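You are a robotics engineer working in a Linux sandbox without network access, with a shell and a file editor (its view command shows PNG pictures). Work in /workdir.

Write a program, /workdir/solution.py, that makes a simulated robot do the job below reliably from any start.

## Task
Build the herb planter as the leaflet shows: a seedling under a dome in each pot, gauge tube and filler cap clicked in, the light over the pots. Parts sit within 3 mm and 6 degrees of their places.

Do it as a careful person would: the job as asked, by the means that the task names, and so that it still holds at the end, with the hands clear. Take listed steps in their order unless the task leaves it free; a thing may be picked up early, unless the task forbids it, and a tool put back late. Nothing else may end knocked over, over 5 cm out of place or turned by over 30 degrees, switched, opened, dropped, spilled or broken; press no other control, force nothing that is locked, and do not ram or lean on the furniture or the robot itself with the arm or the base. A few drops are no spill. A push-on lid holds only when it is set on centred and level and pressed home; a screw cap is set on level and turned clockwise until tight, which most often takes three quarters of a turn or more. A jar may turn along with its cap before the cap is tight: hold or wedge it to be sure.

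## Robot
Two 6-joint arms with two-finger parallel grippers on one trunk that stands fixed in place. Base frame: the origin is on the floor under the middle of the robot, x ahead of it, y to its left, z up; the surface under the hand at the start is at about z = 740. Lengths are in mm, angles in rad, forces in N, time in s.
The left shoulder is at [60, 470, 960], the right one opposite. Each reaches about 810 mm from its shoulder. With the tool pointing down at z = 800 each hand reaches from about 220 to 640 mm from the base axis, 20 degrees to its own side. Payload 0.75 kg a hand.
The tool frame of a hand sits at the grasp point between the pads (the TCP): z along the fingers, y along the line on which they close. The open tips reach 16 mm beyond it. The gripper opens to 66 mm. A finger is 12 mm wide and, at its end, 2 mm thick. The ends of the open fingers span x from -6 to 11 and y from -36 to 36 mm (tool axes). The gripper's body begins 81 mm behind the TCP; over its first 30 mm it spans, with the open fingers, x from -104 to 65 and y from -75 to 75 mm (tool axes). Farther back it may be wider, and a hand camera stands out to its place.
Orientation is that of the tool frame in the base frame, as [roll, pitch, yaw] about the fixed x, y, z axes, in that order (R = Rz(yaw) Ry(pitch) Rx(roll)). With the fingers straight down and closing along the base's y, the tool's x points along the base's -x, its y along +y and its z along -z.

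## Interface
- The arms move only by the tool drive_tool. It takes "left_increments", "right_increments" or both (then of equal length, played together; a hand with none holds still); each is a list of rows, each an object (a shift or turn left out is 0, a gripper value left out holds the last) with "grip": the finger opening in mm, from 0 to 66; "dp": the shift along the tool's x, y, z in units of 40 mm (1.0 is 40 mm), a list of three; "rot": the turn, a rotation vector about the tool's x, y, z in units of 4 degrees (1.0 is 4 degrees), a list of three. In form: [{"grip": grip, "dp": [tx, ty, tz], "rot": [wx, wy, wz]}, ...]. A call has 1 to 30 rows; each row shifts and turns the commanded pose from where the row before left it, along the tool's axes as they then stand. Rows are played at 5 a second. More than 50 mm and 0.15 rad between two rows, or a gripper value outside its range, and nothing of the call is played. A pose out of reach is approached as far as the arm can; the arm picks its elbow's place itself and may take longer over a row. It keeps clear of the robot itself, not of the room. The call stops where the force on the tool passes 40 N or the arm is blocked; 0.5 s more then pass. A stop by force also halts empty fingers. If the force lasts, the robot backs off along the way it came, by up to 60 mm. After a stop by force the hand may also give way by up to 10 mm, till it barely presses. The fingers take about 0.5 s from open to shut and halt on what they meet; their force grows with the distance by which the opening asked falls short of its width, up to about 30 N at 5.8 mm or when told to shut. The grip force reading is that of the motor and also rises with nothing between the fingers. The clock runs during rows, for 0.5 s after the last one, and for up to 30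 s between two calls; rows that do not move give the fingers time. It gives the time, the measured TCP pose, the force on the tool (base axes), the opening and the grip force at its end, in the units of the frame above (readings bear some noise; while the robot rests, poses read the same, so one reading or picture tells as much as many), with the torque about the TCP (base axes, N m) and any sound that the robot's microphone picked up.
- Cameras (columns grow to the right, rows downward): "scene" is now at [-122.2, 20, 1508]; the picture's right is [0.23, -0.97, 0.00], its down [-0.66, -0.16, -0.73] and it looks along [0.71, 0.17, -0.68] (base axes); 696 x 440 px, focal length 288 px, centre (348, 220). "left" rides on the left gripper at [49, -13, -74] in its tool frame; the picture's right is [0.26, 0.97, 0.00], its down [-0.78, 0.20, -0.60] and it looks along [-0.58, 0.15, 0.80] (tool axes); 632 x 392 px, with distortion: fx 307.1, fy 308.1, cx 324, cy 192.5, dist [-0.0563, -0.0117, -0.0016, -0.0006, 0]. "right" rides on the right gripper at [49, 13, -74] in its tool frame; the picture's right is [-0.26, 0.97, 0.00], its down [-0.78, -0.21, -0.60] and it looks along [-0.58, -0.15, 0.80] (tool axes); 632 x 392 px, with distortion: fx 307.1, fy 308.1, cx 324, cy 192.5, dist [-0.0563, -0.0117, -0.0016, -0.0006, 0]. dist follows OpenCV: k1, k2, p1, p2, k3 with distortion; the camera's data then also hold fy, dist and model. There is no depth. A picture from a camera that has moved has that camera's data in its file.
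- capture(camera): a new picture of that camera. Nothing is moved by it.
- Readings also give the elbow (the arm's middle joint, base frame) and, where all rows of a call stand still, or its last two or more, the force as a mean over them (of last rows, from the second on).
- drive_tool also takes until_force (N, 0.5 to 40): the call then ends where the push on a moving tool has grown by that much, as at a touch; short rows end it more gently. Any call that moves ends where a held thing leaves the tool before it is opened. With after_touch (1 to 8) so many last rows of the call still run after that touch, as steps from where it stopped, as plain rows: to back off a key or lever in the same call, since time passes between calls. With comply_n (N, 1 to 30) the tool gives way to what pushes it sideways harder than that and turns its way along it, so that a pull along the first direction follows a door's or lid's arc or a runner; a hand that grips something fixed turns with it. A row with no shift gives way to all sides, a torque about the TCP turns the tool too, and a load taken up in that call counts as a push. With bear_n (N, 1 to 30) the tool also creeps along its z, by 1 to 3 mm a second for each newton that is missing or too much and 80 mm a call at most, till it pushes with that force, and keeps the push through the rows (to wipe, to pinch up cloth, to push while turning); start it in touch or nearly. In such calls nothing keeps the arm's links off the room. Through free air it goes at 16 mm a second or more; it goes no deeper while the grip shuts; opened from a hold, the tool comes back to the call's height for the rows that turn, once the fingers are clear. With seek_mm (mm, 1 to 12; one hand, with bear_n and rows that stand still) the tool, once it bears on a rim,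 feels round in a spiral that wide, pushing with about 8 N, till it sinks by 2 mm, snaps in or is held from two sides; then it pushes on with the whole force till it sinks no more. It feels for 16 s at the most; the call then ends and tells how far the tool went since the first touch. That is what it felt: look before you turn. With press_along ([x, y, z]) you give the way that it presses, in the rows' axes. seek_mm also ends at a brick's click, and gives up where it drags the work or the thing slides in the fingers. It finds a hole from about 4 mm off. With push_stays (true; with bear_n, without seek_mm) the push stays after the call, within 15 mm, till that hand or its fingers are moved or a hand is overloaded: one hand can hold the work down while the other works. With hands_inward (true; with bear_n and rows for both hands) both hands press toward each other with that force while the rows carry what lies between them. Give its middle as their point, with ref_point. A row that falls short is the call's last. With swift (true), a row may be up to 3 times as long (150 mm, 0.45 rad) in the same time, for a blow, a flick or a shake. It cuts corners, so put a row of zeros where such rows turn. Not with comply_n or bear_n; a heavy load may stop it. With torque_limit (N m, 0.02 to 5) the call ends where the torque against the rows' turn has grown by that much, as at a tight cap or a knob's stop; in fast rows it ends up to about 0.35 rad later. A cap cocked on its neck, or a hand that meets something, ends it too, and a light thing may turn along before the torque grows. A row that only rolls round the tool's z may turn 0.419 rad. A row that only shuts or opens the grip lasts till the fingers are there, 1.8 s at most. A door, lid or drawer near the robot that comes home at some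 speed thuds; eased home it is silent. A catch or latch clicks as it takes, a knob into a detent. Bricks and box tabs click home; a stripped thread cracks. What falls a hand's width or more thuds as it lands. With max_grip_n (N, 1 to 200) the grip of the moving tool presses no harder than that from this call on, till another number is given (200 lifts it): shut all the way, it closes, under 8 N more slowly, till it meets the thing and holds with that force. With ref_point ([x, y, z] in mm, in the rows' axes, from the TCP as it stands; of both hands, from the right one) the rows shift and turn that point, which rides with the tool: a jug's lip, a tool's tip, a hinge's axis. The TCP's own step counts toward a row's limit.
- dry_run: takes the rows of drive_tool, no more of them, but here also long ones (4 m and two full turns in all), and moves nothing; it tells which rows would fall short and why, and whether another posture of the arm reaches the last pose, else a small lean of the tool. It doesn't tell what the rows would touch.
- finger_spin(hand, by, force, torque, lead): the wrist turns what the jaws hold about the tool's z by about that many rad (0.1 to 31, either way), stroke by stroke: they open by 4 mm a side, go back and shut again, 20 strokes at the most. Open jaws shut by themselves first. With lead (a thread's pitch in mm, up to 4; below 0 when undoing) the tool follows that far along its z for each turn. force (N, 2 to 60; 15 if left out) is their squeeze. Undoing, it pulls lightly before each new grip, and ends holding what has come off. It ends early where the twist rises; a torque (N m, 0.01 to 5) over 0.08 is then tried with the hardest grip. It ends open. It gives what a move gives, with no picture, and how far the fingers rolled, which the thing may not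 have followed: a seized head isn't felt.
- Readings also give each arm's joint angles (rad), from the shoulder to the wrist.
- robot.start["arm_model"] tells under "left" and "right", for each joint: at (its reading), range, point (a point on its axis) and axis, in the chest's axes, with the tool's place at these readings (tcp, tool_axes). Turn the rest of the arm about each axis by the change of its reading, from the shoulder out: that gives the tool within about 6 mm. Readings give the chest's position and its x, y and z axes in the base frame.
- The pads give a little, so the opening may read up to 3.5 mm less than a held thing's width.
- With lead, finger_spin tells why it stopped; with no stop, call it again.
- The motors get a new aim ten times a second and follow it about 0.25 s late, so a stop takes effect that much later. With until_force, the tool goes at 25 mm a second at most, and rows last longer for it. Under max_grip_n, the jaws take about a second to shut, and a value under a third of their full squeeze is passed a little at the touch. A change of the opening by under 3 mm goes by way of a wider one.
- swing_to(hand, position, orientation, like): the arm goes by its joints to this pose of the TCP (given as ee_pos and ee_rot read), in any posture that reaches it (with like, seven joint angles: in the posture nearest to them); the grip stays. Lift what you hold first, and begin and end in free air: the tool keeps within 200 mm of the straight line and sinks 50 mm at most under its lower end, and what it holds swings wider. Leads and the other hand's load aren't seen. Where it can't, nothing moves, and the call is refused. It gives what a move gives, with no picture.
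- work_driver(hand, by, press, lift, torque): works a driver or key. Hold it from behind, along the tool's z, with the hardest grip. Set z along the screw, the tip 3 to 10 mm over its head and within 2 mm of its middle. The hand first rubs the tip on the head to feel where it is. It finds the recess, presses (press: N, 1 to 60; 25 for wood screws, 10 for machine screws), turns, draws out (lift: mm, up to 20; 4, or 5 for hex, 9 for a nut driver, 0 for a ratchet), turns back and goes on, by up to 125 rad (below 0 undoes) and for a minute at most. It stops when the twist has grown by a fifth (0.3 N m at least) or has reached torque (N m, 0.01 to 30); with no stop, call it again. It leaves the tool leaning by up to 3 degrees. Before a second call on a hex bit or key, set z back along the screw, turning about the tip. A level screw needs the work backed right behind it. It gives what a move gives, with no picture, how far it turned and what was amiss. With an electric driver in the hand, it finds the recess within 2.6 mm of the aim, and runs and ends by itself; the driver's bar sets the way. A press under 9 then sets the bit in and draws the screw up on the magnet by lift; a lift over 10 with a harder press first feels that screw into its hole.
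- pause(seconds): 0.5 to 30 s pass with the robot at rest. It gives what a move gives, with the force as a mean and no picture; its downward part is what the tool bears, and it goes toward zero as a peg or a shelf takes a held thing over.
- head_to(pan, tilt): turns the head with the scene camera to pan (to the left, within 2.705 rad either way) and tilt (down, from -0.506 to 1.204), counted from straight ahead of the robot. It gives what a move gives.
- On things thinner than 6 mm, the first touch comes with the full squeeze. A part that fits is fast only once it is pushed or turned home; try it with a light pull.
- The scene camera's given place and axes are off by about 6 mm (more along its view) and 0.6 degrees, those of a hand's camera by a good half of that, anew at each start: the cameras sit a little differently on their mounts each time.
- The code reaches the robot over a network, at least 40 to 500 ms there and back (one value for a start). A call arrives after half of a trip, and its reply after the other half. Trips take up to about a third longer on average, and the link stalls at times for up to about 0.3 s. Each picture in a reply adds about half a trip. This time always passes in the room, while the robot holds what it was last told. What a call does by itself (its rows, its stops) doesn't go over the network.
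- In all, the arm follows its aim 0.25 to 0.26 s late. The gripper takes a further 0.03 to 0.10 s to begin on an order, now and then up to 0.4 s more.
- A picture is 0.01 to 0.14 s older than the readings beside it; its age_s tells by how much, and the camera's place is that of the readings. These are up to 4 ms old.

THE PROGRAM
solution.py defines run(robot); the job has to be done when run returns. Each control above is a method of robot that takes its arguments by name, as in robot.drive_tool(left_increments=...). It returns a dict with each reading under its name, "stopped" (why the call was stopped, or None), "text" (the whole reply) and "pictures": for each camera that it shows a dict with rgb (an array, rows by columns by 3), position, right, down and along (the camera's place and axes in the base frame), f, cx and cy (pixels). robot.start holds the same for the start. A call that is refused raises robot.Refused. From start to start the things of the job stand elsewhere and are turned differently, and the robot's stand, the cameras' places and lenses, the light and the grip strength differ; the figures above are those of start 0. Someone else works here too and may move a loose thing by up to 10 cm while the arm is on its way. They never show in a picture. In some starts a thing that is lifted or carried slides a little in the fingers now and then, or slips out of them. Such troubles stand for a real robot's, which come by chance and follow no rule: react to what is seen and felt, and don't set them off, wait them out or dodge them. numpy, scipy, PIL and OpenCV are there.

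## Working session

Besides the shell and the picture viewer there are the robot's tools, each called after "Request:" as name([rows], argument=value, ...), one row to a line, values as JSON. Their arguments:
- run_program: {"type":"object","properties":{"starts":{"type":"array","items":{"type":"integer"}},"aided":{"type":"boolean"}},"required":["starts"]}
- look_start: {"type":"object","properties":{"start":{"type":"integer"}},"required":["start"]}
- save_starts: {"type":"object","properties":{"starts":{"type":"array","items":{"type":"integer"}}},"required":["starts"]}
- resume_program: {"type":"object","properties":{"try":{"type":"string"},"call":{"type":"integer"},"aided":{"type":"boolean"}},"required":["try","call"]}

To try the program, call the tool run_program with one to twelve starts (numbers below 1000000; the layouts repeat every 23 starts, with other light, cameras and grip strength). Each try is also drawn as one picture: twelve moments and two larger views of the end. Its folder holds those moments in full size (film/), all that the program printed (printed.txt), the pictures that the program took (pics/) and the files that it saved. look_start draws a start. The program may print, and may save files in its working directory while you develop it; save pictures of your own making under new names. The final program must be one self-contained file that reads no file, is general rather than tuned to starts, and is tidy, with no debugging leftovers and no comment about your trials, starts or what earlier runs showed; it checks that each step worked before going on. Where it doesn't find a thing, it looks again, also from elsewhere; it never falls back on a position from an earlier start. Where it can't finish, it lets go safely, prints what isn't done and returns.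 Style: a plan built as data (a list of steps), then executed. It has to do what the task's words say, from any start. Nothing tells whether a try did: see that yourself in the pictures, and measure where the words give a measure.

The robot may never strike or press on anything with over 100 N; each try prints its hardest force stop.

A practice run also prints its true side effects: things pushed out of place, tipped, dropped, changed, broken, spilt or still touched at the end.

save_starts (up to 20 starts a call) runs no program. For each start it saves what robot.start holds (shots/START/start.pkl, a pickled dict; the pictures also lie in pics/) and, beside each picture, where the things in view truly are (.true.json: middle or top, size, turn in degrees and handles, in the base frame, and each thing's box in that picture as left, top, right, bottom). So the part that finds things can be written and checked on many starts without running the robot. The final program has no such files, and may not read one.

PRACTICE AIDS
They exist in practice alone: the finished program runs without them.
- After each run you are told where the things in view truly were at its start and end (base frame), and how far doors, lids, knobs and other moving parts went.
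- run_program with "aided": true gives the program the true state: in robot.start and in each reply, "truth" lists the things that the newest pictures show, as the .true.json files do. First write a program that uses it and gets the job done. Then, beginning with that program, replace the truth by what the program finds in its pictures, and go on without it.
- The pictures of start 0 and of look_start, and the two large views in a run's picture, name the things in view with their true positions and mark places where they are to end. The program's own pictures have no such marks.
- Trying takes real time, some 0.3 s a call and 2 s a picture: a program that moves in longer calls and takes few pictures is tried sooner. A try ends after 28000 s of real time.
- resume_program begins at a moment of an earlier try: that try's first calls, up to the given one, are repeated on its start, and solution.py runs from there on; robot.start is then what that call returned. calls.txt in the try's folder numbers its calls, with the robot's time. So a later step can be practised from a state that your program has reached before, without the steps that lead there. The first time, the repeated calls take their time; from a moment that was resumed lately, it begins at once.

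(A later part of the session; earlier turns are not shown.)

```bash
cd /workdir/dev; cat src/00_head.py src/10_geometry.py src/20_shapes.py src/25_parts.py src/30_kinematics.py
```

```text
"""Builds the herb planter of the leaflet with two arms.

The robot surveys the table, calibrates its arms on what it sees, and then works through PLAN.
Every part is a small solid model that is fitted to the edges in the hand cameras' pictures: before
it is gripped, while it is held, and after it is set down. Lengths are in mm and angles in rad.
"""
import copy
import functools
import itertools
import math
from collections import namedtuple

import cv2
import numpy as np
from scipy import ndimage
from scipy.spatial.transform import Rotation

cv2.setNumThreads(1)

DEG = math.pi / 180
TABLE = 740.0
UP = np.array([0.0, 0.0, 1.0])
# ---------------------------------------------------------------- geometry

def turn(vector):
    return cv2.Rodrigues(np.asarray(vector, float))[0]


def turn_of(rotation):
    return Rotation.from_matrix(rotation[:3, :3]).as_rotvec()


def frame(position=(0, 0, 0), rotation=None):
    pose = np.eye(4)
    pose[:3, 3] = position
    if rotation is not None:
        pose[:3, :3] = rotation
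    return pose


def turned(x=0.0, y=0.0, z=0.0):
    return frame(rotation=turn((x, y, z)))


def upright(x, y, z, yaw=0.0):
    return frame((x, y, z), turn((0, 0, yaw)))


def raised(pose, height):
    return frame((0, 0, height)) @ pose


def invert(pose):
    return frame(-pose[:3, 3] @ pose[:3, :3], pose[:3, :3].T)


def carry(pose, points):
    return np.asarray(points) @ pose[:3, :3].T + pose[:3, 3]


def motion(step):
    """The pose for a small step: a rotation vector and a shift."""
    return frame(step[3:6], turn(step[:3]))


def motions(steps):
    poses = np.tile(np.eye(4), (len(steps), 1, 1))
    poses[:, :3, :3] = Rotation.from_rotvec(steps[:, :3]).as_matrix()
    poses[:, :3, 3] = steps[:, 3:6]
    return poses


def step_of(pose):
    return np.r_[turn_of(pose), pose[:3, 3]]


def adjoint(pose):
    """Takes a small step from the pose's axes to the base axes."""
    rotation, result = pose[:3, :3], np.zeros((6, 6))
    result[:3, :3] = result[3:, 3:] = rotation
    result[3:, :3] = np.cross(pose[:3, 3], rotation.T).T
    return result


def yaw_of(pose):
    return math.atan2(pose[1, 0], pose[0, 0])


def tilt_of(pose):
    return math.acos(np.clip(pose[2, 2], -1, 1))


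def wrapped(angle, period=2 * math.pi):
    return (angle + period / 2) % period - period / 2


def length(vector):
    return float(np.linalg.norm(vector))


def lattice(*axes):
    return np.stack(np.meshgrid(*axes, indexing="ij"), -1).reshape(-1, len(axes)).astype(float)
# ---------------------------------------------------------------- solid models

class Prism(namedtuple("Prism", "z0 z1 r0 r1 x y hx hy hole")):
    """An upright rectangle of half sides hx, hy, grown by a radius that runs from r0 to r1."""

    def distance(self, points):
        z = points[..., 2]
        qx, qy = np.abs(points[..., 0] - self.x) - self.hx, np.abs(points[..., 1] - self.y) - self.hy
        side = np.hypot(np.maximum(qx, 0), np.maximum(qy, 0)) + np.minimum(np.maximum(qx, qy), 0)
        side -= self.r0 + (self.r1 - self.r0) * np.clip((z - self.z0) / (self.z1 - self.z0), 0, 1)
        if self.hole:
            return np.maximum(side, self.z0 - z)
        end = np.maximum(self.z0 - z, z - self.z1)
        return np.hypot(np.maximum(side, 0), np.maximum(end, 0)) + np.minimum(np.maximum(side, end), 0)

    def ring(self, z, radius):
        """Points round the outline at one height, with the stretch of edge that each stands for."""
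        spacing = float(np.clip((max(self.hx, self.hy) + radius) / 8, 2.0, 7.0))
        points, spans = [], []
        for k, (sx, sy) in enumerate(((1, 1), (-1, 1), (-1, -1), (1, -1))):
            corner = np.array([self.x + sx * self.hx, self.y + sy * self.hy])
            count = round(radius * math.pi / 2 / spacing)
            for angle in (k + (np.arange(count) + 0.5) / max(count, 1)) * math.pi / 2:
                out = np.array([math.cos(angle), math.sin(angle)])
                points.append(corner + radius * out)
                spans.append(np.array([-out[1], out[0]]) * radius * math.pi / 2 / count)
            out = np.array([math.cos((k + 1) * math.pi / 2), math.sin((k + 1) * math.pi / 2)])
            side = np.array([-out[1], out[0]]) * 2 * (self.hy if k % 2 else self.hx)
            count = round(length(side) / spacing)
            for share in (np.arange(count) + 0.5) / max(count, 1):
                points.append(corner + radius * out + share * side)
                spans.append(side / count)
        return np.c_[points, np.full(len(points), z)], np.c_[spans, np.zeros(len(spans))]

    def sides(self, eye):
        """Points on the upright edges, or on the contour lines, as seen from the eye."""
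        height = self.z1 - self.z0
        count = max(1, round(height / 4))
        shares = (np.arange(count)[:, None] + 0.5) / count
        signs = ((1, 1), (-1, 1), (-1, -1), (1, -1)) if self.hx or self.hy else ((0, 0),)
        for sx, sy in signs:
            corner = np.array([self.x + sx * self.hx, self.y + sy * self.hy])
            outs = [np.zeros(2)]
            if self.r1:
                way = eye[:2] - corner
                ratio = (self.r0 + (self.r1 - self.r0) * (eye[2] - self.z0) / height) / max(length(way), 1e-6)
                angles = [math.atan2(way[1], way[0]) + s * math.acos(ratio) for s in (1, -1) if abs(ratio) < 1]
                outs = [np.array([math.cos(a), math.sin(a)]) for a in angles]
            for out in outs:
                if out[0] * sx >= 0 and out[1] * sy >= 0:
                    line = np.r_[(self.r1 - self.r0) * out, height]
                    yield np.r_[corner + self.r0 * out, self.z0] + shares * line, np.tile(line / count, (count, 1))


def disc(z0, z1, r0, r1=None, at=(0, 0), hole=False):
    return Prism(z0, z1, r0, r0 if r1 is None else r1, *at, 0, 0, hole)


def block(z0, z1, hx, hy, corner=0, at=(0, 0), hole=False):
    return Prism(z0, z1, corner, corner, *at, hx - corner, hy - corner, hole)


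class Shape:
    """A part, standing on z = 0: prisms added or cut out in turn, and marks of known colour.

    sharp is the share of its edges that pictures show, grain the step of a search for it, and period
    the turn in degrees after which it looks the same. Hidden prisms are obstacles without clear edges.
    """

    def __init__(self, name, prisms, marks, sharp=0.87, grain=3.0, period=360, clear=False, hidden=(), lines=()):
        self.name, self.drawn, self.prisms = name, list(prisms), list(prisms) + list(hidden)
        self.sharp, self.grain, self.period, self.clear = sharp, grain, period * DEG, clear
        self.marks = [(colour, np.array(points, float)) for colour, points in marks]
        solids = [p for p in self.prisms if not p.hole]
        reach = np.array([[p.hx + max(p.r0, p.r1), p.hy + max(p.r0, p.r1)] for p in solids])
        middles = np.array([[p.x, p.y] for p in solids])
        self.low = np.r_[(middles - reach).min(0), min(p.z0 for p in solids)]
        self.high = np.r_[(middles + reach).max(0), max(p.z1 for p in solids)]
        self.middle = (self.low + self.high) / 2
        self.radius = length(self.high - self.middle)
        self.round = not any(p.hx or p.hy or p.x or p.y for p in self.drawn)
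        rings = [p.ring(z, r) for p in self.drawn for z, r in ((p.z0, p.r0), (p.z1, p.r1))]
        rings += [disc(0, 1, r).ring(z, r) for z, r in lines]
        points, spans = (np.vstack(part) for part in zip(*rings))
        keep = np.zeros(len(points), bool)
        keep[np.unique(points.round(1), axis=0, return_index=True)[1]] = True
        keep &= np.abs(self.distance(points)) < 0.3
        self.ring_points, self.ring_spans = points[keep], spans[keep]

    def distance(self, points):
        result = np.full(points.shape[:-1], np.inf)
        for prism in self.prisms:
            own = prism.distance(points)
            result = np.maximum(result, -own) if prism.hole else np.minimum(result, own)
        return result

    def blocks(self, points, eye, depth=0.3):
        """Which of the points the shape hides from the eye, all in its own frame."""
        ways = eye - points
        spans = np.linalg.norm(ways, axis=1)
        ways = ways / spans[:, None] + 1e-9
        a, b = (self.low - points) / ways, (self.high - points) / ways
        gone, end = np.maximum(np.minimum(a, b).max(1), 0), np.minimum(np.maximum(a, b).min(1), spans)
        hidden, live, least = np.zeros(len(points), bool), np.flatnonzero(gone < end), 0.7
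        while len(live):
            gap = self.distance(points[live] + gone[live, None] * ways[live])
            hidden[live[gap < -depth]] = True
            gone[live] += np.maximum(gap, least)
            live, least = live[(gap >= -depth) & (gone[live] < end[live])], least * 1.15
        return hidden

    def edges(self, eye):
        """Points on the edges that the shape shows to the eye, and the stretch of edge at each."""
        parts = [(self.ring_points, self.ring_spans)] + [side for p in self.drawn for side in p.sides(eye)]
        points, spans = (np.vstack(part) for part in zip(*parts))
        if self.clear:
            return points, spans
        shown = ~self.blocks(points, eye) & (self.distance(points) < 0.3)
        return points[shown], spans[shown]

    def skin(self):
        """Points spread over the surface, for collision checks."""
        rings = []
        for p in (p for p in self.prisms if not p.hole):
            for share in np.linspace(0, 1, 2 + int((p.z1 - p.z0) / 18)):
                rings.append(p.ring(p.z0 + share * (p.z1 - p.z0), p.r0 + share * (p.r1 - p.r0))[0][::3])
        return np.vstack(rings)

    def stances(self):
        """The attitudes in which the shape can rest on a table, standing first."""
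        angles = np.arange(0, 361) * 0.5 * DEG
        ways = np.array([np.sin(angles), 0 * angles, -np.cos(angles)])
        depths = (self.skin @ ways).max(0)
        heights = depths - self.skin.mean(0) @ ways
        resting = np.flatnonzero(heights == ndimage.minimum_filter1d(heights, 25, mode="mirror"))
        return [frame((-self.middle[2] * ways[0, i], 0, depths[i])) @ turned(y=angles[i]) for i in resting]


def circle(z, radius, count=6, at=(0, 0)):
    angles = np.arange(count) * 2 * math.pi / count
    return np.c_[at[0] + radius * np.cos(angles), at[1] + radius * np.sin(angles), np.full(count, z)]


def border(z, hx, hy):
    return block(0, 1, hx, hy).ring(z, 0)[0][::5]
# ---------------------------------------------------------------- the parts

HOLES = [(x, -22.0) for x in (-108.0, -36.0, 36.0, 108.0)]
GAUGE, FILLER, SOCKET = (112.0, 38.0), (-112.0, 38.0), (0.0, 40.0)
PLATE = 14.0

TROUGH = Shape(
    "trough",
    [block(0, 60, 149.9, 63.9, 8), block(4.3, 60, 147.1, 61.1, 5.2, hole=True),
     disc(4.3, 42.5, 12.3, at=GAUGE), disc(4.3, 42.5, 9.4, at=GAUGE, hole=True)],
    [("green", np.r_[border(8, 140, 54), border(54, 145, 59)])], sharp=0.8, grain=18)
DECK = Shape(
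    "deck",
    [block(9.5, PLATE, 150, 64, 9), *(disc(9.5, PLATE, 21.25, at=at, hole=True) for at in HOLES),
     disc(PLATE, 20.1, 12.8, at=GAUGE), disc(9.5, 20.1, 9.4, at=GAUGE, hole=True),
     disc(PLATE, 20.1, 16.3, at=FILLER), disc(9.5, 20.1, 12.85, at=FILLER, hole=True),
     block(PLATE, 38.5, 12.7, 12.7, at=SOCKET), block(PLATE, 38.5, 8.35, 8.35, at=SOCKET, hole=True)],
    [("white", np.r_[lattice(np.linspace(-140, 140, 9), (-54, 10), [PLATE]), lattice((-70, -40, 40, 70), (36, 54), [PLATE])]),
     ("not white", np.vstack([circle(PLATE - 2, 9, 3, at) for at in HOLES]))], grain=13)
POT = Shape(
    "pot",
    [disc(0, 42.7, 15.2, 20.9), disc(42.7, 53, 24.7), disc(2, 46, 13.5, 18.8, hole=True), disc(46, 53, 21.85, hole=True)],
    [("dark", np.r_[circle(8, 12), circle(30, 15), circle(48, 20)])], sharp=0.68, grain=4)
SEEDLING = Shape(
    "seedling", [disc(0, 56.3, 13.4, 16.2)],
    [("dark", np.r_[circle(6, 9), circle(25, 11)]), ("green", circle(67, 4))], grain=4, hidden=[disc(64, 71, 9)])
DOME = Shape(
    "dome", [disc(0, 30.1, 20.8, 21.4), disc(30.1, 42.7, 21.4, 9.65)], [("pale", circle(20, 12))], clear=True)
TUBE = Shape(
    "gauge tube", [disc(0, 7.6, 8.9), disc(7.6, 10.1, 11.95), disc(10.1, 59.2, 8.5)],
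    [("pale", np.r_[circle(9, 8, 4), circle(57, 3, 3)])], sharp=0.72,
    lines=[(z + side, 8.55) for z in (28.6, 40.6, 52.6) for side in (-0.5, 0.5)])
CAP = Shape("filler cap", [disc(0, 8, 12.2), disc(8, 18.3, 17.2)], [("orange", np.r_[circle(15, 13), circle(15, 4, 3)])])
FLOAT = Shape(
    "float", [disc(0, 23.3, 8.65), disc(23.3, 88.3, 2.75)],
    [("red", lattice([0], [0], np.linspace(44, 84, 6))), ("pale", circle(10, 4, 4))])
POST = Shape("post", [block(0, 130, 8, 8)], [("pale", lattice([0], [0], np.linspace(10, 125, 8)))], grain=4, period=90)
LAMP = Shape(
    "lamp",
    [block(0, 26.5, 12.8, 12.8), block(3, 13.1, 8.9, 17.3, at=(0, -30)), block(0, 13, 109.8, 14.75, at=(0, -62))],
    [("white", np.r_[lattice(np.linspace(-100, 100, 9), [-62], [13]), lattice([0], (-40, -26), [13]), circle(26, 6, 4)]),
     ("not white", lattice((-90, -50, 50, 90), (-90, -32), [0]))], grain=10)
TRAY = Shape(
    "tray", [block(0, 11.8, 161.8, 128.5, 12.4), block(4, 11.8, 159.8, 126.5, 10.4, hole=True)],
    [("not blue", border(8, 148, 115)), ("blue", border(0, 176, 143))], sharp=0.62, grain=18, period=180)
LEAFLET = Shape(
    "leaflet", [block(0, 301, 0.4, 210.8)],
    [("not blue", lattice([0], np.linspace(-195, 195, 7), (15, 60))), ("not dark", lattice([0], np.linspace(0, -195, 6), [280])),
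     ("blue", np.r_[lattice([0], (-230, 230), (15, 50, 90)), lattice([-20], np.linspace(-195, 195, 6), [-14])])],
    grain=14, period=70, hidden=[block(0, 296, 25, 205, at=(25, 0))])
LEAFLET.stances = [raised(turned(y=30 * DEG), 4.7)]
DECK.stances = TROUGH.stances = LAMP.stances = TRAY.stances = [np.eye(4)]
STOCK = {TROUGH: 1, LEAFLET: 1, DECK: 1, LAMP: 1, TRAY: 2, POT: 4, SEEDLING: 4, CAP: 1, FLOAT: 1, POST: 1, DOME: 4, TUBE: 1}
# ---------------------------------------------------------------- kinematics

SHOULDER = {"left": np.array([60.0, 470.0, 960.0]), "right": np.array([60.0, -470.0, 960.0])}
SENSE = {"left": -1, "right": 1}
UPPER_ARM, FOREARM, HAND = np.array([60.0, 0.0, 300.0]), 300.0, 199.8
DOWN = frame(rotation=np.diag([-1.0, 1.0, -1.0]))


def tool_pose(position, heading, tilt=0.0):
    """The fingers point down, leaning by tilt toward the heading; the camera rides at the rear."""
    return upright(*position, heading) @ turned(y=-tilt) @ DOWN


def forward(side, joints):
    """The tool's pose, and each joint's axis as a unit step in the base frame."""
    links = (SHOULDER[side], 0 * UP, UPPER_ARM, FOREARM * UP, 0 * UP, 0 * UP)
    roll, pitch = SENSE[side] * UP, np.array([0.0, 1.0, 0.0])
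    pose, axes = np.eye(4), []
    for link, axis, angle in zip(links, (roll, pitch, pitch, roll, pitch, roll), joints):
        pose = pose @ frame(link, turn(axis * angle))
        way = pose[:3, :3] @ axis
        axes.append(np.r_[way, np.cross(pose[:3, 3], way)])
    return pose @ frame(HAND * UP), np.array(axes).T


def inverse(side, poses):
    """Joint angles (elbow up, wrist bent down) for one pose or an array of them."""
    wrist = poses[..., :3, 3] - HAND * poses[..., :3, 2] - SHOULDER[side]
    span, upper = np.linalg.norm(wrist, axis=-1), length(UPPER_ARM)
    waist = np.arctan2(wrist[..., 1], wrist[..., 0])
    lean = np.arctan2(np.hypot(wrist[..., 0], wrist[..., 1]), wrist[..., 2])
    first = lean - np.arccos(np.clip((upper**2 + span**2 - FOREARM**2) / (2 * upper * span), -1, 1))
    second = lean + np.arccos(np.clip((FOREARM**2 + span**2 - upper**2) / (2 * FOREARM * span), -1, 1))
    shoulder = first - math.atan2(UPPER_ARM[0], UPPER_ARM[2])
    cw, sw, cs, ss = np.cos(waist), np.sin(waist), np.cos(second), np.sin(second)
    forearm = np.stack([np.stack(row, -1) for row in ((cw * cs, sw * cs, -ss), (-sw, cw, 0 * cw), (cw * ss, sw * ss, cs))], -2)
    rest, sense = forearm @ poses[..., :3, :3], SENSE[side]
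    return np.stack([sense * waist, shoulder, second - shoulder, sense * np.arctan2(rest[..., 1, 2], rest[..., 0, 2]),
                     np.arccos(np.clip(rest[..., 2, 2], -1, 1)), sense * np.arctan2(rest[..., 2, 1], -rest[..., 2, 0])], -1)


class Calibration:
    """How an arm truly differs from its readings: joint offsets, sag, and how it and its camera are mounted."""

    SPREAD = np.r_[np.array([1.2, 0.5, 0.5, 2.5, 2.5, 2.5, 0.3, 0.4, 0.2]) * DEG,
                   [0.35 * DEG] * 3, 5.0, 3.0, 2.0, [0.15 * DEG] * 3, [0.3] * 3]

    def __init__(self, side, given_mount):
        self.side, self.values, self.stand = side, np.zeros(len(self.SPREAD)), frame(SHOULDER[side])
        self.given_mount = self.seen_mount = given_mount

    @property
    def mount(self):
        return self.seen_mount @ motion(self.values[15:])

    def basis(self, reading):
        """The joint angles at a read pose, and how the offsets and the sag add to each."""
        joints = inverse(self.side, reading)
        elbow = joints[1] + math.atan2(UPPER_ARM[0], UPPER_ARM[2])
        out = reading[:2, 2] @ (math.cos(joints[0]), SENSE[self.side] * math.sin(joints[0]))
        fore = math.sin(joints[1] + joints[2])
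        basis = np.eye(6, 9)
        basis[1, 6] = math.sin(elbow) + 0.7 * fore + 0.2 * out - 1.3
        basis[2, 7] = fore + 0.3 * out - 0.9
        basis[4, 8] = out
        return joints, basis

    def true_pose(self, reading):
        joints, basis = self.basis(reading)
        bent = forward(self.side, joints + basis @ self.values[:9])[0] @ invert(forward(self.side, joints)[0])
        return self.stand @ motion(self.values[9:15]) @ invert(self.stand) @ bent @ reading

    def reading_for(self, pose):
        reading = pose
        for _ in range(4):
            reading = pose @ invert(self.true_pose(reading)) @ reading
        return reading

    def slopes(self, reading, camera):
        """How the camera's pose moves with each of the values."""
        joints, basis = self.basis(reading)
        return np.c_[forward(self.side, joints + basis @ self.values[:9])[1] @ basis, adjoint(self.stand), adjoint(camera)]
```

```bash
cd /workdir/dev; cat src/40_vision.py src/50_search.py
```

```text
# ---------------------------------------------------------------- pictures

# One finger's hull: x, distance from the gripping plane, z in the tool's axes; and its three plain edges.
FINGER = np.array([(-0.32, -0.73, 12.74), (9.92, -0.58, 13.0), (9.15, 1.25, 13.0), (-22.9, 5.4, -51), (23.0, 28.6, -53.5),
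                   (26, 6, -51), (-23, 28, -53), (21, 30, -76), (-21, 30, -76), (21, 7, -76), (-21, 7, -76)])
FINGER_EDGES = ((0, 3, 0.05, 0.7, 16), (0, 1, 0.2, 0.8, 5), (2, 4, 0.05, 0.6, 16))


def finger_corners(gap):
    return [(FINGER + (0, gap / 2, 0)) * (1, sign, 1) for sign in (1, -1)]


class Fingers:
    """The open fingers as a shape in the tool's axes."""

    clear, marks, middle, radius = False, (), np.zeros(3), 60.0

    def __init__(self, gap):
        lines = [(corners[a], corners[b] - corners[a], np.linspace(*shares)[:, None])
                 for corners in finger_corners(gap) for a, b, *shares in FINGER_EDGES]
        self.points = np.vstack([start + shares * way for start, way, shares in lines])
        self.spans = np.vstack([(shares[1] - shares[0] + 0 * shares) * way for _, way, shares in lines])

    def edges(self, eye):
        return self.points, self.spans


class Thing:
    def __init__(self, shape, pose):
        self.shape, self.pose = shape, pose

    @property
    def middle(self):
        return carry(self.pose, self.shape.middle)

    def distance(self, points):
        return self.shape.distance(carry(invert(self.pose), points))

    def hides(self, points, eye):
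        back = invert(self.pose)
        return self.shape.blocks(carry(back, points), carry(back, eye), 0.6)


def ramp(values, low, high):
    return np.clip((values - low) / (high - low), 0, 1)


def balanced(rgb):
    """A picture's log colours, freed of exposure and colour cast by the blue of the table."""
    logs = np.log(cv2.GaussianBlur(rgb.astype(np.float32), (0, 0), 0.8) + 8)
    where = lattice([1], np.linspace(-0.6, 0.6, rgb.shape[0]), np.linspace(-1, 1, rgb.shape[1])).astype(np.float32)
    some, colours = where[::13], logs.reshape(-1, 3)[::13]
    cast = np.array([[0.2] * 3, [0.0] * 3, [0.0] * 3])
    for _ in range(4):
        red, green, blue = (colours - some @ cast).T
        table = (blue - red > 0.28) & (np.abs(green - (red + blue) / 2) < 0.12) & (green > 4.0)
        if table.sum() > 400:
            spots, excess = some[table], colours[table] - (4.35, 4.61, 4.83)
            light = excess.mean(1, keepdims=True)
            cast = np.linalg.solve(spots.T @ spots + np.diag([0, 50, 50]), spots.T @ (excess - light))
            cast[0] += np.median(light)
    return logs - (where @ cast.astype(np.float32)).reshape(logs.shape)


def colours_of(rgb):
    """How well each pixel matches each named colour, from 0 to 255."""
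    red, green, blue = balanced(rgb).transpose(2, 0, 1)
    light, tint, cool = (red + green + blue) / 3, green - (red + blue) / 2, blue - red
    plain = ramp(np.abs(cool), 0.4, 0.25) * ramp(tint, 0.16, 0.1)
    matches = {
        "green": ramp(tint, 0.14, 0.24) * ramp(green - red, 0, 0.06) * ramp(light, 2.8, 3.2),
        "blue": ramp(cool, 0.2, 0.35) * ramp(light, 3.0, 3.4) * ramp(tint, 0.2, 0.12),
        "white": plain * ramp(light, 4.9, 5.2),
        "pale": plain * ramp(light, 4.0, 4.4),
        "dark": ramp(light, 3.9, 3.4) * ramp(tint, 0.25, 0.15),
        "orange": ramp(-cool, 0.45, 0.7) * ramp(tint, 0.04, 0.12) * ramp(light, 4.1, 4.5),
        "red": ramp(red - green, 0.3, 0.55) * ramp(red, 3.9, 4.3),
    }
    return {name: (255 * match).astype(np.uint8) for name, match in matches.items()}


class View:
    """One picture, with the camera's pose as the calibration corrects it."""

    def __init__(self, picture, calibration=None, gap=66.0):
        left, _, right = np.linalg.svd(np.array([picture["right"], picture["down"], picture["along"]], float).T)
        self.given = frame(picture["position"], left @ right)
        self.focal = np.array([picture["f"], picture.get("fy", picture["f"])])
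        self.centre = np.array([picture["cx"], picture["cy"]])
        self.lens = np.array(picture.get("dist", np.zeros(5)), float)
        self.rgb = np.asarray(picture["rgb"], np.uint8)
        self.calibration, self.gap = calibration, gap
        self.reading = calibration and self.given @ invert(calibration.given_mount)
        self.slack = np.zeros(6)
        self.spread = np.repeat((0.07 * DEG, 0.4) if calibration else (0.8 * DEG, 8.0), 3)
        self.layers = {}
        self.update()

    def update(self):
        if self.calibration:
            self.tool = self.calibration.true_pose(self.reading)
            self.pose = self.tool @ self.calibration.mount @ motion(self.slack)
        else:
            self.pose = self.given @ motion(self.slack)
        self.eye = self.pose[:3, 3]

    def pixels(self, local):
        """Where points given in the camera's axes show; far outside if they are not in front."""
        depth = np.maximum(local[..., 2], 1e-3)
        x, y = local[..., 0] / depth, local[..., 1] / depth
        k1, k2, p1, p2, _ = self.lens.tolist()
        x, y = np.clip(x, -50, 50), np.clip(y, -50, 50)
        r2 = np.minimum(x * x + y * y, 2.2)
        gain = 1 + r2 * (k1 + r2 * k2) + 2 * (p1 * y + p2 * x) * (r2 < 2.2)
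        return np.stack([(x * gain + p2 * r2) * float(self.focal[0]) + float(self.centre[0]),
                         (y * gain + p1 * r2) * float(self.focal[1]) + float(self.centre[1])], -1)

    def project(self, points):
        return self.pixels((points - self.eye) @ self.pose[:3, :3])

    def layer(self, name):
        """The open area, the smoothed picture, a colour's match or, for a blur, the edges' directions."""
        if name not in self.layers:
            if name == "open":
                self.layers[name] = self.open_area()
            elif name == "smooth":
                self.layers[name] = cv2.GaussianBlur(self.rgb.astype(np.uint16) * 64, (0, 0), 0.6)
            elif isinstance(name, str):
                self.layers.update(colours_of(self.rgb))
            else:
                self.layers[name] = self.edge_field(name)
        return self.layers[name]

    def edge_field(self, blur):
        smooth = cv2.GaussianBlur(self.rgb.astype(np.float32), (0, 0), 0.8)
        gx, gy = (cv2.Sobel(smooth, cv2.CV_32F, *order, scale=0.125) for order in ((1, 0), (0, 1)))
        xx, yy, xy = (gx * gx).sum(2), (gy * gy).sum(2), (gx * gy).sum(2)
        field = np.dstack([xx - yy, 2 * xy]) / (xx + yy + 16)[..., None] * self.layer("open")[..., None]
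        return np.rint(127 * cv2.GaussianBlur(field, (0, 0), blur)).astype(np.int8)

    def open_area(self):
        """1 where the picture shows the room, 0 on the fingers and at the border."""
        area = np.zeros(self.rgb.shape[:2], np.uint8)
        area[3:-3, 3:-3] = 1
        if self.calibration:
            to_camera = invert(self.calibration.mount)
            for corners in finger_corners(self.gap):
                between = np.linspace(0, 1, 9)[:, None, None, None]
                local = carry(to_camera, (corners[:, None] * between + corners * (1 - between)).reshape(-1, 3))
                hull = cv2.convexHull(np.rint(self.pixels(local[local[:, 2] > 8])).astype(np.int32))
                cv2.fillConvexPoly(area, hull, 0)
                cv2.polylines(area, [hull], True, 0, 7)
        return area

    def unexplained(self, things):
        """The open area without what the known things cover."""
        area = self.layer("open").copy()
        for thing in things:
            local = carry(invert(self.pose) @ thing.pose, thing.shape.skin)
            if self.faces(thing) and (local[:, 2] > 20).any():
                hull = cv2.convexHull(np.rint(self.pixels(local[local[:, 2] > 20])).astype(np.int32))
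                cv2.fillConvexPoly(area, hull, 0)
                cv2.polylines(area, [hull], True, 0, 3)
        return area

    def look_up(self, name, pixels):
        layer = self.layer(name) if isinstance(name, (str, float)) else name
        columns = np.clip(pixels[..., 0] + 0.5, 0, layer.shape[1] - 1).astype(np.intp)
        rows = np.clip(pixels[..., 1] + 0.5, 0, layer.shape[0] - 1).astype(np.intp)
        return layer[rows, columns]

    def shows(self, points, others=()):
        """Which points lie in the open part of the picture and behind none of the other things."""
        shown = self.look_up("open", self.project(points)) > 0
        for other in others:
            if other.shape.clear or not shown.any():
                continue
            ways, middle = points - self.eye, other.middle - self.eye
            along = np.clip(ways @ middle / (ways * ways).sum(1), 0, 1)
            near = np.flatnonzero(shown & (np.linalg.norm(along[:, None] * ways - middle, axis=1) < other.shape.radius))
            if len(near):
                shown[near] = ~other.hides(points[near], self.eye)
        return shown

    def weight(self, point):
        """How much this picture counts for what stands at a point."""
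        return min(1.0, 400 / length(point - self.eye)) ** 2 if self.calibration else 0.3

    def faces(self, thing):
        """Whether any of the thing may be in the picture."""
        local = carry(invert(self.pose), thing.middle)
        return bool((np.abs(local[:2]) - local[2] * np.array([1.2, 0.75]) < 1.6 * thing.shape.radius).all())

    def find_edges(self, pixels, normals, reach):
        """For each pixel, the way along its normal to the likeliest edge, and whether there is one."""
        ways = np.arange(-reach - 1.5, reach + 1.6, 0.5)
        spots = (pixels[:, None] + ways[:, None] * normals[:, None]).astype(np.float32)
        aside = (normals[:, None, ::-1] * (1, -1)).astype(np.float32)
        profile = sum(cv2.remap(self.layer("smooth"), spots + k * aside, None, cv2.INTER_LINEAR) for k in (-1, 0, 1)) / np.float32(192)
        slope = np.linalg.norm(profile[:, 4:] - profile[:, :-4] + 2 * (profile[:, 3:-1] - profile[:, 1:-3]), axis=2) / 4
        before, peak, after, ways = slope[:, :-2], slope[:, 1:-1], slope[:, 2:], ways[3:-3]
        merit = peak / (peak + 8) * np.exp(-(ways / reach) ** 2) * ((peak >= before) & (peak > after) & (peak > 2.5))
        pick = np.arange(len(pixels)), merit.argmax(1)
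        bend = np.minimum(before[pick] - 2 * peak[pick] + after[pick], -1e-6)
        found = ways[pick[1]] + 0.25 * np.clip((before[pick] - after[pick]) / bend, -1, 1)
        return found, (merit[pick] > 0) * np.minimum(peak[pick] / 8, 1)

    def forget(self):
        self.layers.clear()


# ---------------------------------------------------------------- fitting models to pictures

class Outline:
    """The edges of one thing that one view shows, and where the picture has them."""

    def __init__(self, view, thing, scene):
        self.view, self.thing = view, thing
        points, spans = thing.shape.edges(carry(invert(thing.pose), view.eye))
        shown = view.shows(carry(thing.pose, points), [other for other in scene if other is not thing])
        self.points, self.spans = points[shown], spans[shown]

    def near(self, point, reach):
        close = np.linalg.norm(self.points - point, axis=1) < reach
        self.points, self.spans = self.points[close], self.spans[close]
        return self

    def trace(self):
        """Where the edges should show, with their normals and weights."""
        pixels = self.view.project(carry(self.thing.pose, self.points))
        along = (self.view.project(carry(self.thing.pose, self.points + 0.1 * self.spans)) - pixels) * 10
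        stretch = np.linalg.norm(along, axis=1) + 1e-9
        self.normals, self.weights = along[:, ::-1] * (1, -1) / stretch[:, None], np.minimum(stretch / 5, 1)
        return pixels

    def measure(self, reach):
        pixels = self.trace()
        way, self.strength = self.view.find_edges(pixels, self.normals, reach)
        self.found = pixels + way[:, None] * self.normals
        return self

    def doubt(self, point):
        """How unsure these edges would leave the place of a point of the thing, in mm."""
        self.trace()
        slopes = (self.slopes() @ adjoint(frame(point)))[:, 2:] * (0.01, 1, 1, 1)
        matrix = slopes.T @ (self.weights[:, None] * slopes) / (1 + self.weights.sum() / 80)
        return math.sqrt(np.trace(np.linalg.inv(matrix + np.diag([0.02, 0.02, 0.02, 1.0]))[:3, :3]))

    def misses(self):
        return ((self.found - self.view.project(carry(self.thing.pose, self.points))) * self.normals).sum(1)

    def slopes(self):
        """How far each edge moves in the picture with a small step of the thing, in the base frame."""
        points = carry(self.thing.pose, self.points)
        pixels = self.view.project(points[:, None] + np.r_[np.zeros((1, 3)), 0.1 * np.eye(3)])
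        shifts = ((pixels[:, 1:] - pixels[:, :1]) * self.normals[:, None]).sum(2) * 10
        return np.c_[np.cross(points, shifts), shifts]

    def equations(self, scale):
        misses, slopes = self.misses(), self.slopes()
        weights = self.weights * self.strength / (1 + (misses / scale) ** 2) ** 2 / scale**2
        weights /= 1 + self.weights.sum() / 80
        return slopes.T @ (weights[:, None] * slopes), slopes.T @ (weights * misses)

    def support(self):
        """How much edge lies where the model has it, and how much there should be."""
        return np.array([self.weights @ ((self.strength > 0) & (np.abs(self.misses()) < 1.1)), self.weights.sum()])


class Fit:
    """A thing's pose as a step from a first guess, with its spread in the axes of an anchor."""

    def __init__(self, thing, spread, anchor=None):
        self.thing, self.guess, self.spread = thing, thing.pose, np.array(spread, float)
        self.anchor = frame(thing.pose[:3, 3]) if anchor is None else anchor
        self.step, self.doubt, self.agreed, self.seen = np.zeros(6), self.spread, 0.0, 0.0

    def update(self):
        self.thing.pose = self.anchor @ motion(self.step) @ invert(self.anchor) @ self.guess

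    def slopes(self):
        return adjoint(self.anchor @ frame(self.step[3:]))

    @property
    def support(self):
        return self.agreed / max(self.seen, 1e-6)

    @property
    def rating(self):
        """About 1 where the pictures show the thing as they should, and less where they show little of it."""
        return self.agreed / (self.seen + 3) / self.thing.shape.sharp


def spread_of(shift, height, tilt, yaw):
    return np.array([tilt * DEG, tilt * DEG, yaw * DEG, shift, shift, height])


def adjust(views, fits, scene, reaches=(5, 3, 2), calibrate=False):
    """Moves the things, and with calibrate the cameras too, till the models' edges lie on the pictures'."""
    unknowns = {id(fit): (fit.step, fit.spread) for fit in fits}
    for view in views if calibrate else ():
        unknowns[id(view)] = (view.slack, view.spread)
        if view.calibration:
            unknowns[id(view.calibration)] = (view.calibration.values, Calibration.SPREAD)
    ends = np.cumsum([len(values) for values, _ in unknowns.values()])
    places = {key: np.arange(end - len(unknowns[key][0]), end) for key, end in zip(unknowns, ends)}
    firmness = np.concatenate([spread for _, spread in unknowns.values()]) ** -2.0
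    for index, reach in enumerate(reaches):
        if index in (0, len(reaches) - 1):
            outlines = [(fit, Outline(view, fit.thing, scene)) for view in views for fit in fits if view.faces(fit.thing)]
            outlines = [(fit, outline) for fit, outline in outlines if len(outline.points) > 3]
        for _, outline in outlines:
            outline.measure(reach)
        for _ in range(3):
            matrix, pull = np.diag(firmness), -firmness * np.concatenate([values for values, _ in unknowns.values()])
            cameras = {view: camera_slopes(view) for view in views} if calibrate else {}
            for fit, outline in outlines:
                terms = [(id(fit), fit.slopes())] + cameras.get(outline.view, [])
                place, slopes = np.concatenate([places[key] for key, _ in terms]), np.hstack([s for _, s in terms])
                own_matrix, own_pull = outline.equations(0.4 * reach)
                matrix[np.ix_(place, place)] += slopes.T @ own_matrix @ slopes
                pull[place] += slopes.T @ own_pull
            change = np.linalg.solve(matrix, pull)
            for key, (values, _) in unknowns.items():
                values += change[places[key]]
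            for item in fits + list(cameras):
                item.update()
    doubts = np.sqrt(np.diag(np.linalg.inv(matrix)))
    for fit in fits:
        fit.doubt = doubts[places[id(fit)]]
        fit.agreed, fit.seen = sum((outline.support() for owner, outline in outlines if owner is fit), np.zeros(2))
    return outlines


def camera_slopes(view):
    terms = [(id(view), -adjoint(view.pose))]
    if view.calibration:
        terms.append((id(view.calibration), -view.calibration.slopes(view.reading, view.pose)))
    return terms
# ---------------------------------------------------------------- searching pictures

class Template:
    """A thing's edges and colour marks in one view, to be tried at many poses near its own."""

    def __init__(self, view, thing, area=None, scene=(), most=60):
        self.view, self.shape, self.pose = view, thing.shape, thing.pose
        self.area, self.most = view.layer("open") if area is None else area, most
        self.others = [other for other in scene if other is not thing and not other.shape.clear]
        self.marks = [(colour, carry(thing.pose, marks)) for colour, marks in thing.shape.marks]
        self.weight = view.weight(thing.middle)

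    def edges(self):
        """Points spread evenly over the edges in the picture, and twice the angle of each one's normal."""
        view = self.view
        points, spans = self.shape.edges(carry(invert(self.pose), view.eye))
        points, spans = carry(self.pose, points), spans @ self.pose[:3, :3].T
        along = (view.project(points + 0.1 * spans) - view.project(points)) * 10
        stretch = np.minimum(np.linalg.norm(along, axis=1), 40) + 1e-9
        for other in self.others:
            stretch[other.hides(points, view.eye)] = 1e-9
        picks = np.searchsorted(np.cumsum(stretch), (np.arange(self.most) + 0.5) / self.most * stretch.sum())
        angles = 2 * np.arctan2(along[picks, 0], -along[picks, 1])
        return points[picks], np.c_[np.cos(angles), np.sin(angles)].astype(np.float32)

    def pixels(self, points, moves):
        poses = (invert(self.view.pose) @ moves).astype(np.float32)
        return self.view.pixels(points.astype(np.float32) @ poses[:, :3, :3].transpose(0, 2, 1) + poses[:, None, :3, 3])

    def edge_score(self, moves, blur):
        """For each move, the agreement of the edges in view, and the share that is in view."""
        points, normals = self.edges
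        pixels = self.pixels(points, moves)
        shown = self.view.look_up(self.area, pixels)
        agreement = (self.view.look_up(blur, pixels) * normals).sum(2) * (max(1.0, 0.6 * blur) / 127)
        return self.weight * np.array([(np.maximum(agreement, -0.1) * shown).mean(1), shown.mean(1)])

    def colour_score(self, moves):
        total = np.zeros((2, len(moves)))
        for colour, points in self.marks:
            pixels = self.pixels(points, moves)
            shown = self.view.look_up(self.area, pixels)
            match = self.view.look_up(colour.removeprefix("not "), pixels) / 255
            total += [((1 - match if colour.startswith("not ") else match) * shown).mean(1), shown.mean(1)]
        return self.weight * total / max(len(self.marks), 1)


def share(score):
    return score[0] / (score[1] + 0.06)


def likeness(templates, moves, blur):
    return share(sum(t.edge_score(moves, blur) for t in templates)) + share(sum(t.colour_score(moves) for t in templates))


def climb(score, spread, rounds, count):
    """The best step that sampling finds, drawing ever closer round the best samples."""
    random, spread = np.random.default_rng(0), np.asarray(spread, float)
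    middle, scatter = np.zeros(len(spread)), np.eye(len(spread))
    best = middle
    for index in range(rounds):
        draws = middle + random.normal(size=(count, len(spread))) @ np.linalg.cholesky(scatter).T
        draws[0] = best
        leaders = draws[np.argsort(-score(draws * spread, index / rounds))[:max(6, count // 12)]]
        scatter = 0.3 * scatter + 0.7 * (leaders - middle).T @ (leaders - middle) / len(leaders)
        middle, best = leaders.mean(0), leaders[0]
    return best * spread


def snap(fit, views, spread, areas=None, scene=()):
    """Moves a fit's thing to where it looks most like the pictures, within about the spread."""
    thing, free = fit.thing, np.flatnonzero(spread)
    templates = [Template(view, thing, areas and areas[view], scene) for view in views if view.faces(thing)]
    if not templates:
        return 0.0
    anchor = fit.anchor @ motion(fit.step)

    def moves(steps):
        return anchor @ motions(steps @ np.eye(6)[free]) @ invert(anchor)

    def score(steps, progress):
        return likeness(templates, moves(steps), 3.0 if progress < 0.5 else 1.0) - 0.004 * ((steps / spread[free]) ** 2).sum(1)

    best = moves(climb(score, spread[free], 8, 50 * len(free))[None])
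    fit.step[:] = step_of(invert(fit.anchor) @ best[0] @ anchor)
    fit.update()
    return float(likeness(templates, best, 1.0)[0])


def best_fit(thing, views, scene, spread, anchor=None):
    """Fits a thing from many starts within about the spread, as like edges side by side can trap a single fit."""
    guess, random, fits = thing.pose, np.random.default_rng(0), []
    stray = spread * (spread > np.repeat((0.4 * DEG, 1.2), 3))

    def merit(fit):
        return fit.rating - 0.01 * ((fit.step / spread) ** 2).sum()

    for index in range(20 if stray.any() else 1):
        thing.pose = guess
        fit = Fit(thing, spread, anchor)
        if index in (1, 2):
            snap(fit, views, 0.5 * index * stray, scene=scene)
        elif index:
            fit.step[:] = max(fits, key=merit).step + random.normal(size=6) * stray * random.uniform(0.1, 0.6)
            fit.update()
        adjust(views, [fit], scene, (6, 4, 3, 2, 2))
        fits.append(fit)
        if index > 7 and max(fits, key=merit).rating > 1:
            break
    fit = max(fits, key=merit)
    fit.update()
    return fit


def scan(shape, stance, views, areas, spots, count):
    """The poses, in one stance and at one of the spots each, where the shape looks most like the pictures."""
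    standing = abs(stance[2, 2]) > 0.99
    period = shape.period if stance is shape.stances[0] else 2 * math.pi
    yaws = [0.0] if standing and shape.round else np.arange(-period / 2, period / 2, 1.4 * shape.grain / shape.radius)
    scores = np.zeros((len(yaws), len(spots)))
    tiles = np.unique(np.floor(spots[:, :2] / (50 * shape.grain)), axis=0, return_inverse=True)[1].ravel()
    for members in (np.flatnonzero(tiles == tile) for tile in range(tiles.max() + 1)):
        middle = spots[members].mean(0)
        moves = motions(np.c_[np.zeros((len(members), 3)), spots[members] - middle])
        worth = {view: view.look_up(areas[view], view.project(spots[members] + 20 * UP)).mean() * view.weight(middle) for view in views}
        seeing = sorted((view for view in views if worth[view]), key=worth.get)[-6:]
        for index, yaw in enumerate(yaws if seeing else ()):
            templates = [Template(view, Thing(shape, upright(*middle, yaw) @ stance), areas[view], most=36) for view in seeing]
            colour = share(sum(template.colour_score(moves) for template in templates))
            likely = colour > 0.5
            if likely.any():
                edges = sum(template.edge_score(moves[likely], 1.0 if shape.grain < 5 else 3.0) for template in templates)
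                scores[index, members[likely]] = np.minimum(colour[likely], 0.85) + share(edges)
    best, poses = scores.max(0), []
    while len(poses) < count and best.max() > 0:
        index = best.argmax()
        poses.append(upright(*spots[index], yaws[scores[:, index].argmax()]) @ stance)
        best[np.linalg.norm(spots - spots[index], axis=1) < 4 * shape.grain] = 0
    return poses


def find_mount(views):
    """Finds where the camera sits on its hand from the fingers' outlines, which all its pictures share."""
    calibration, blend = views[0].calibration, copy.copy(views[0])
    blend.rgb = np.mean([view.rgb for view in views], 0).astype(np.uint8)
    blend.calibration, blend.given, blend.layers = None, calibration.given_mount, {}
    blend.update()
    fingers, spread = Thing(Fingers(blend.gap), np.eye(4)), np.r_[[0.3 * DEG] * 3, 3.0, 3.0, 6.0]
    fit = Fit(fingers, spread, blend.pose)
    template = Template(blend, fingers)

    def score(steps, progress):
        moves = blend.pose @ motions(np.c_[0 * steps, steps]) @ invert(blend.pose)
        return template.edge_score(moves, 7.0 if progress < 0.5 else 3.0)[0]

    fit.step[3:] = climb(score, 1.3 * spread[3:], 8, 400)
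    fit.update()
    adjust([blend], [fit], (), (8, 5, 3, 2, 2))
    if fit.support > 0.6:
        calibration.seen_mount = invert(fingers.pose) @ calibration.given_mount
    for view in views:
        view.forget()
        view.update()
    return fit.support


def align(views, things):
    """Finds an arm's errors roughly, so that its pictures agree with the things already known."""
    calibration = views[0].calibration
    templates = {view: [Template(view, thing, scene=things, most=50) for thing in things if view.faces(thing)] for view in views}
    slopes = {view: calibration.slopes(view.reading, view.pose) * Calibration.SPREAD for view in views}
    # The errors turn the hand by degrees, but shift its fingertips by millimetres only.
    shifts = np.vstack([(adjoint(invert(view.tool)) @ slopes[view])[3:] for view in views]) / (5.0 * math.sqrt(len(views)))
    root = np.linalg.cholesky(np.linalg.inv(np.eye(shifts.shape[1]) + shifts.T @ shifts))
    slopes = {view: adjoint(invert(view.pose)) @ slopes[view] @ root for view in views}
    modes = np.linalg.svd(np.vstack([np.repeat((300, 1), 3)[:, None] * own for own in slopes.values()]))[2][:4].T
    spread = np.r_[[1.4] * 4, 13.0, 10.0]

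    def score(steps, progress):
        total = -0.02 * ((steps / spread) ** 2).sum(1)
        for view, group in templates.items():
            moves = view.pose @ np.linalg.inv(motions(steps[:, :4] @ (slopes[view] @ modes).T)) @ invert(view.pose)
            moves[:, :2, 3] += steps[:, 4:]
            for template in group:
                matched, shown = template.colour_score(moves)
                total += matched - 0.6 * shown + template.edge_score(moves, 7.0 if progress < 0.6 else 3.0)[0]
        return total

    best = climb(score, spread, 12, 250)
    calibration.values += Calibration.SPREAD * (root @ modes @ best[:4])
    for view in views:
        view.update()
    return best[4:]
```

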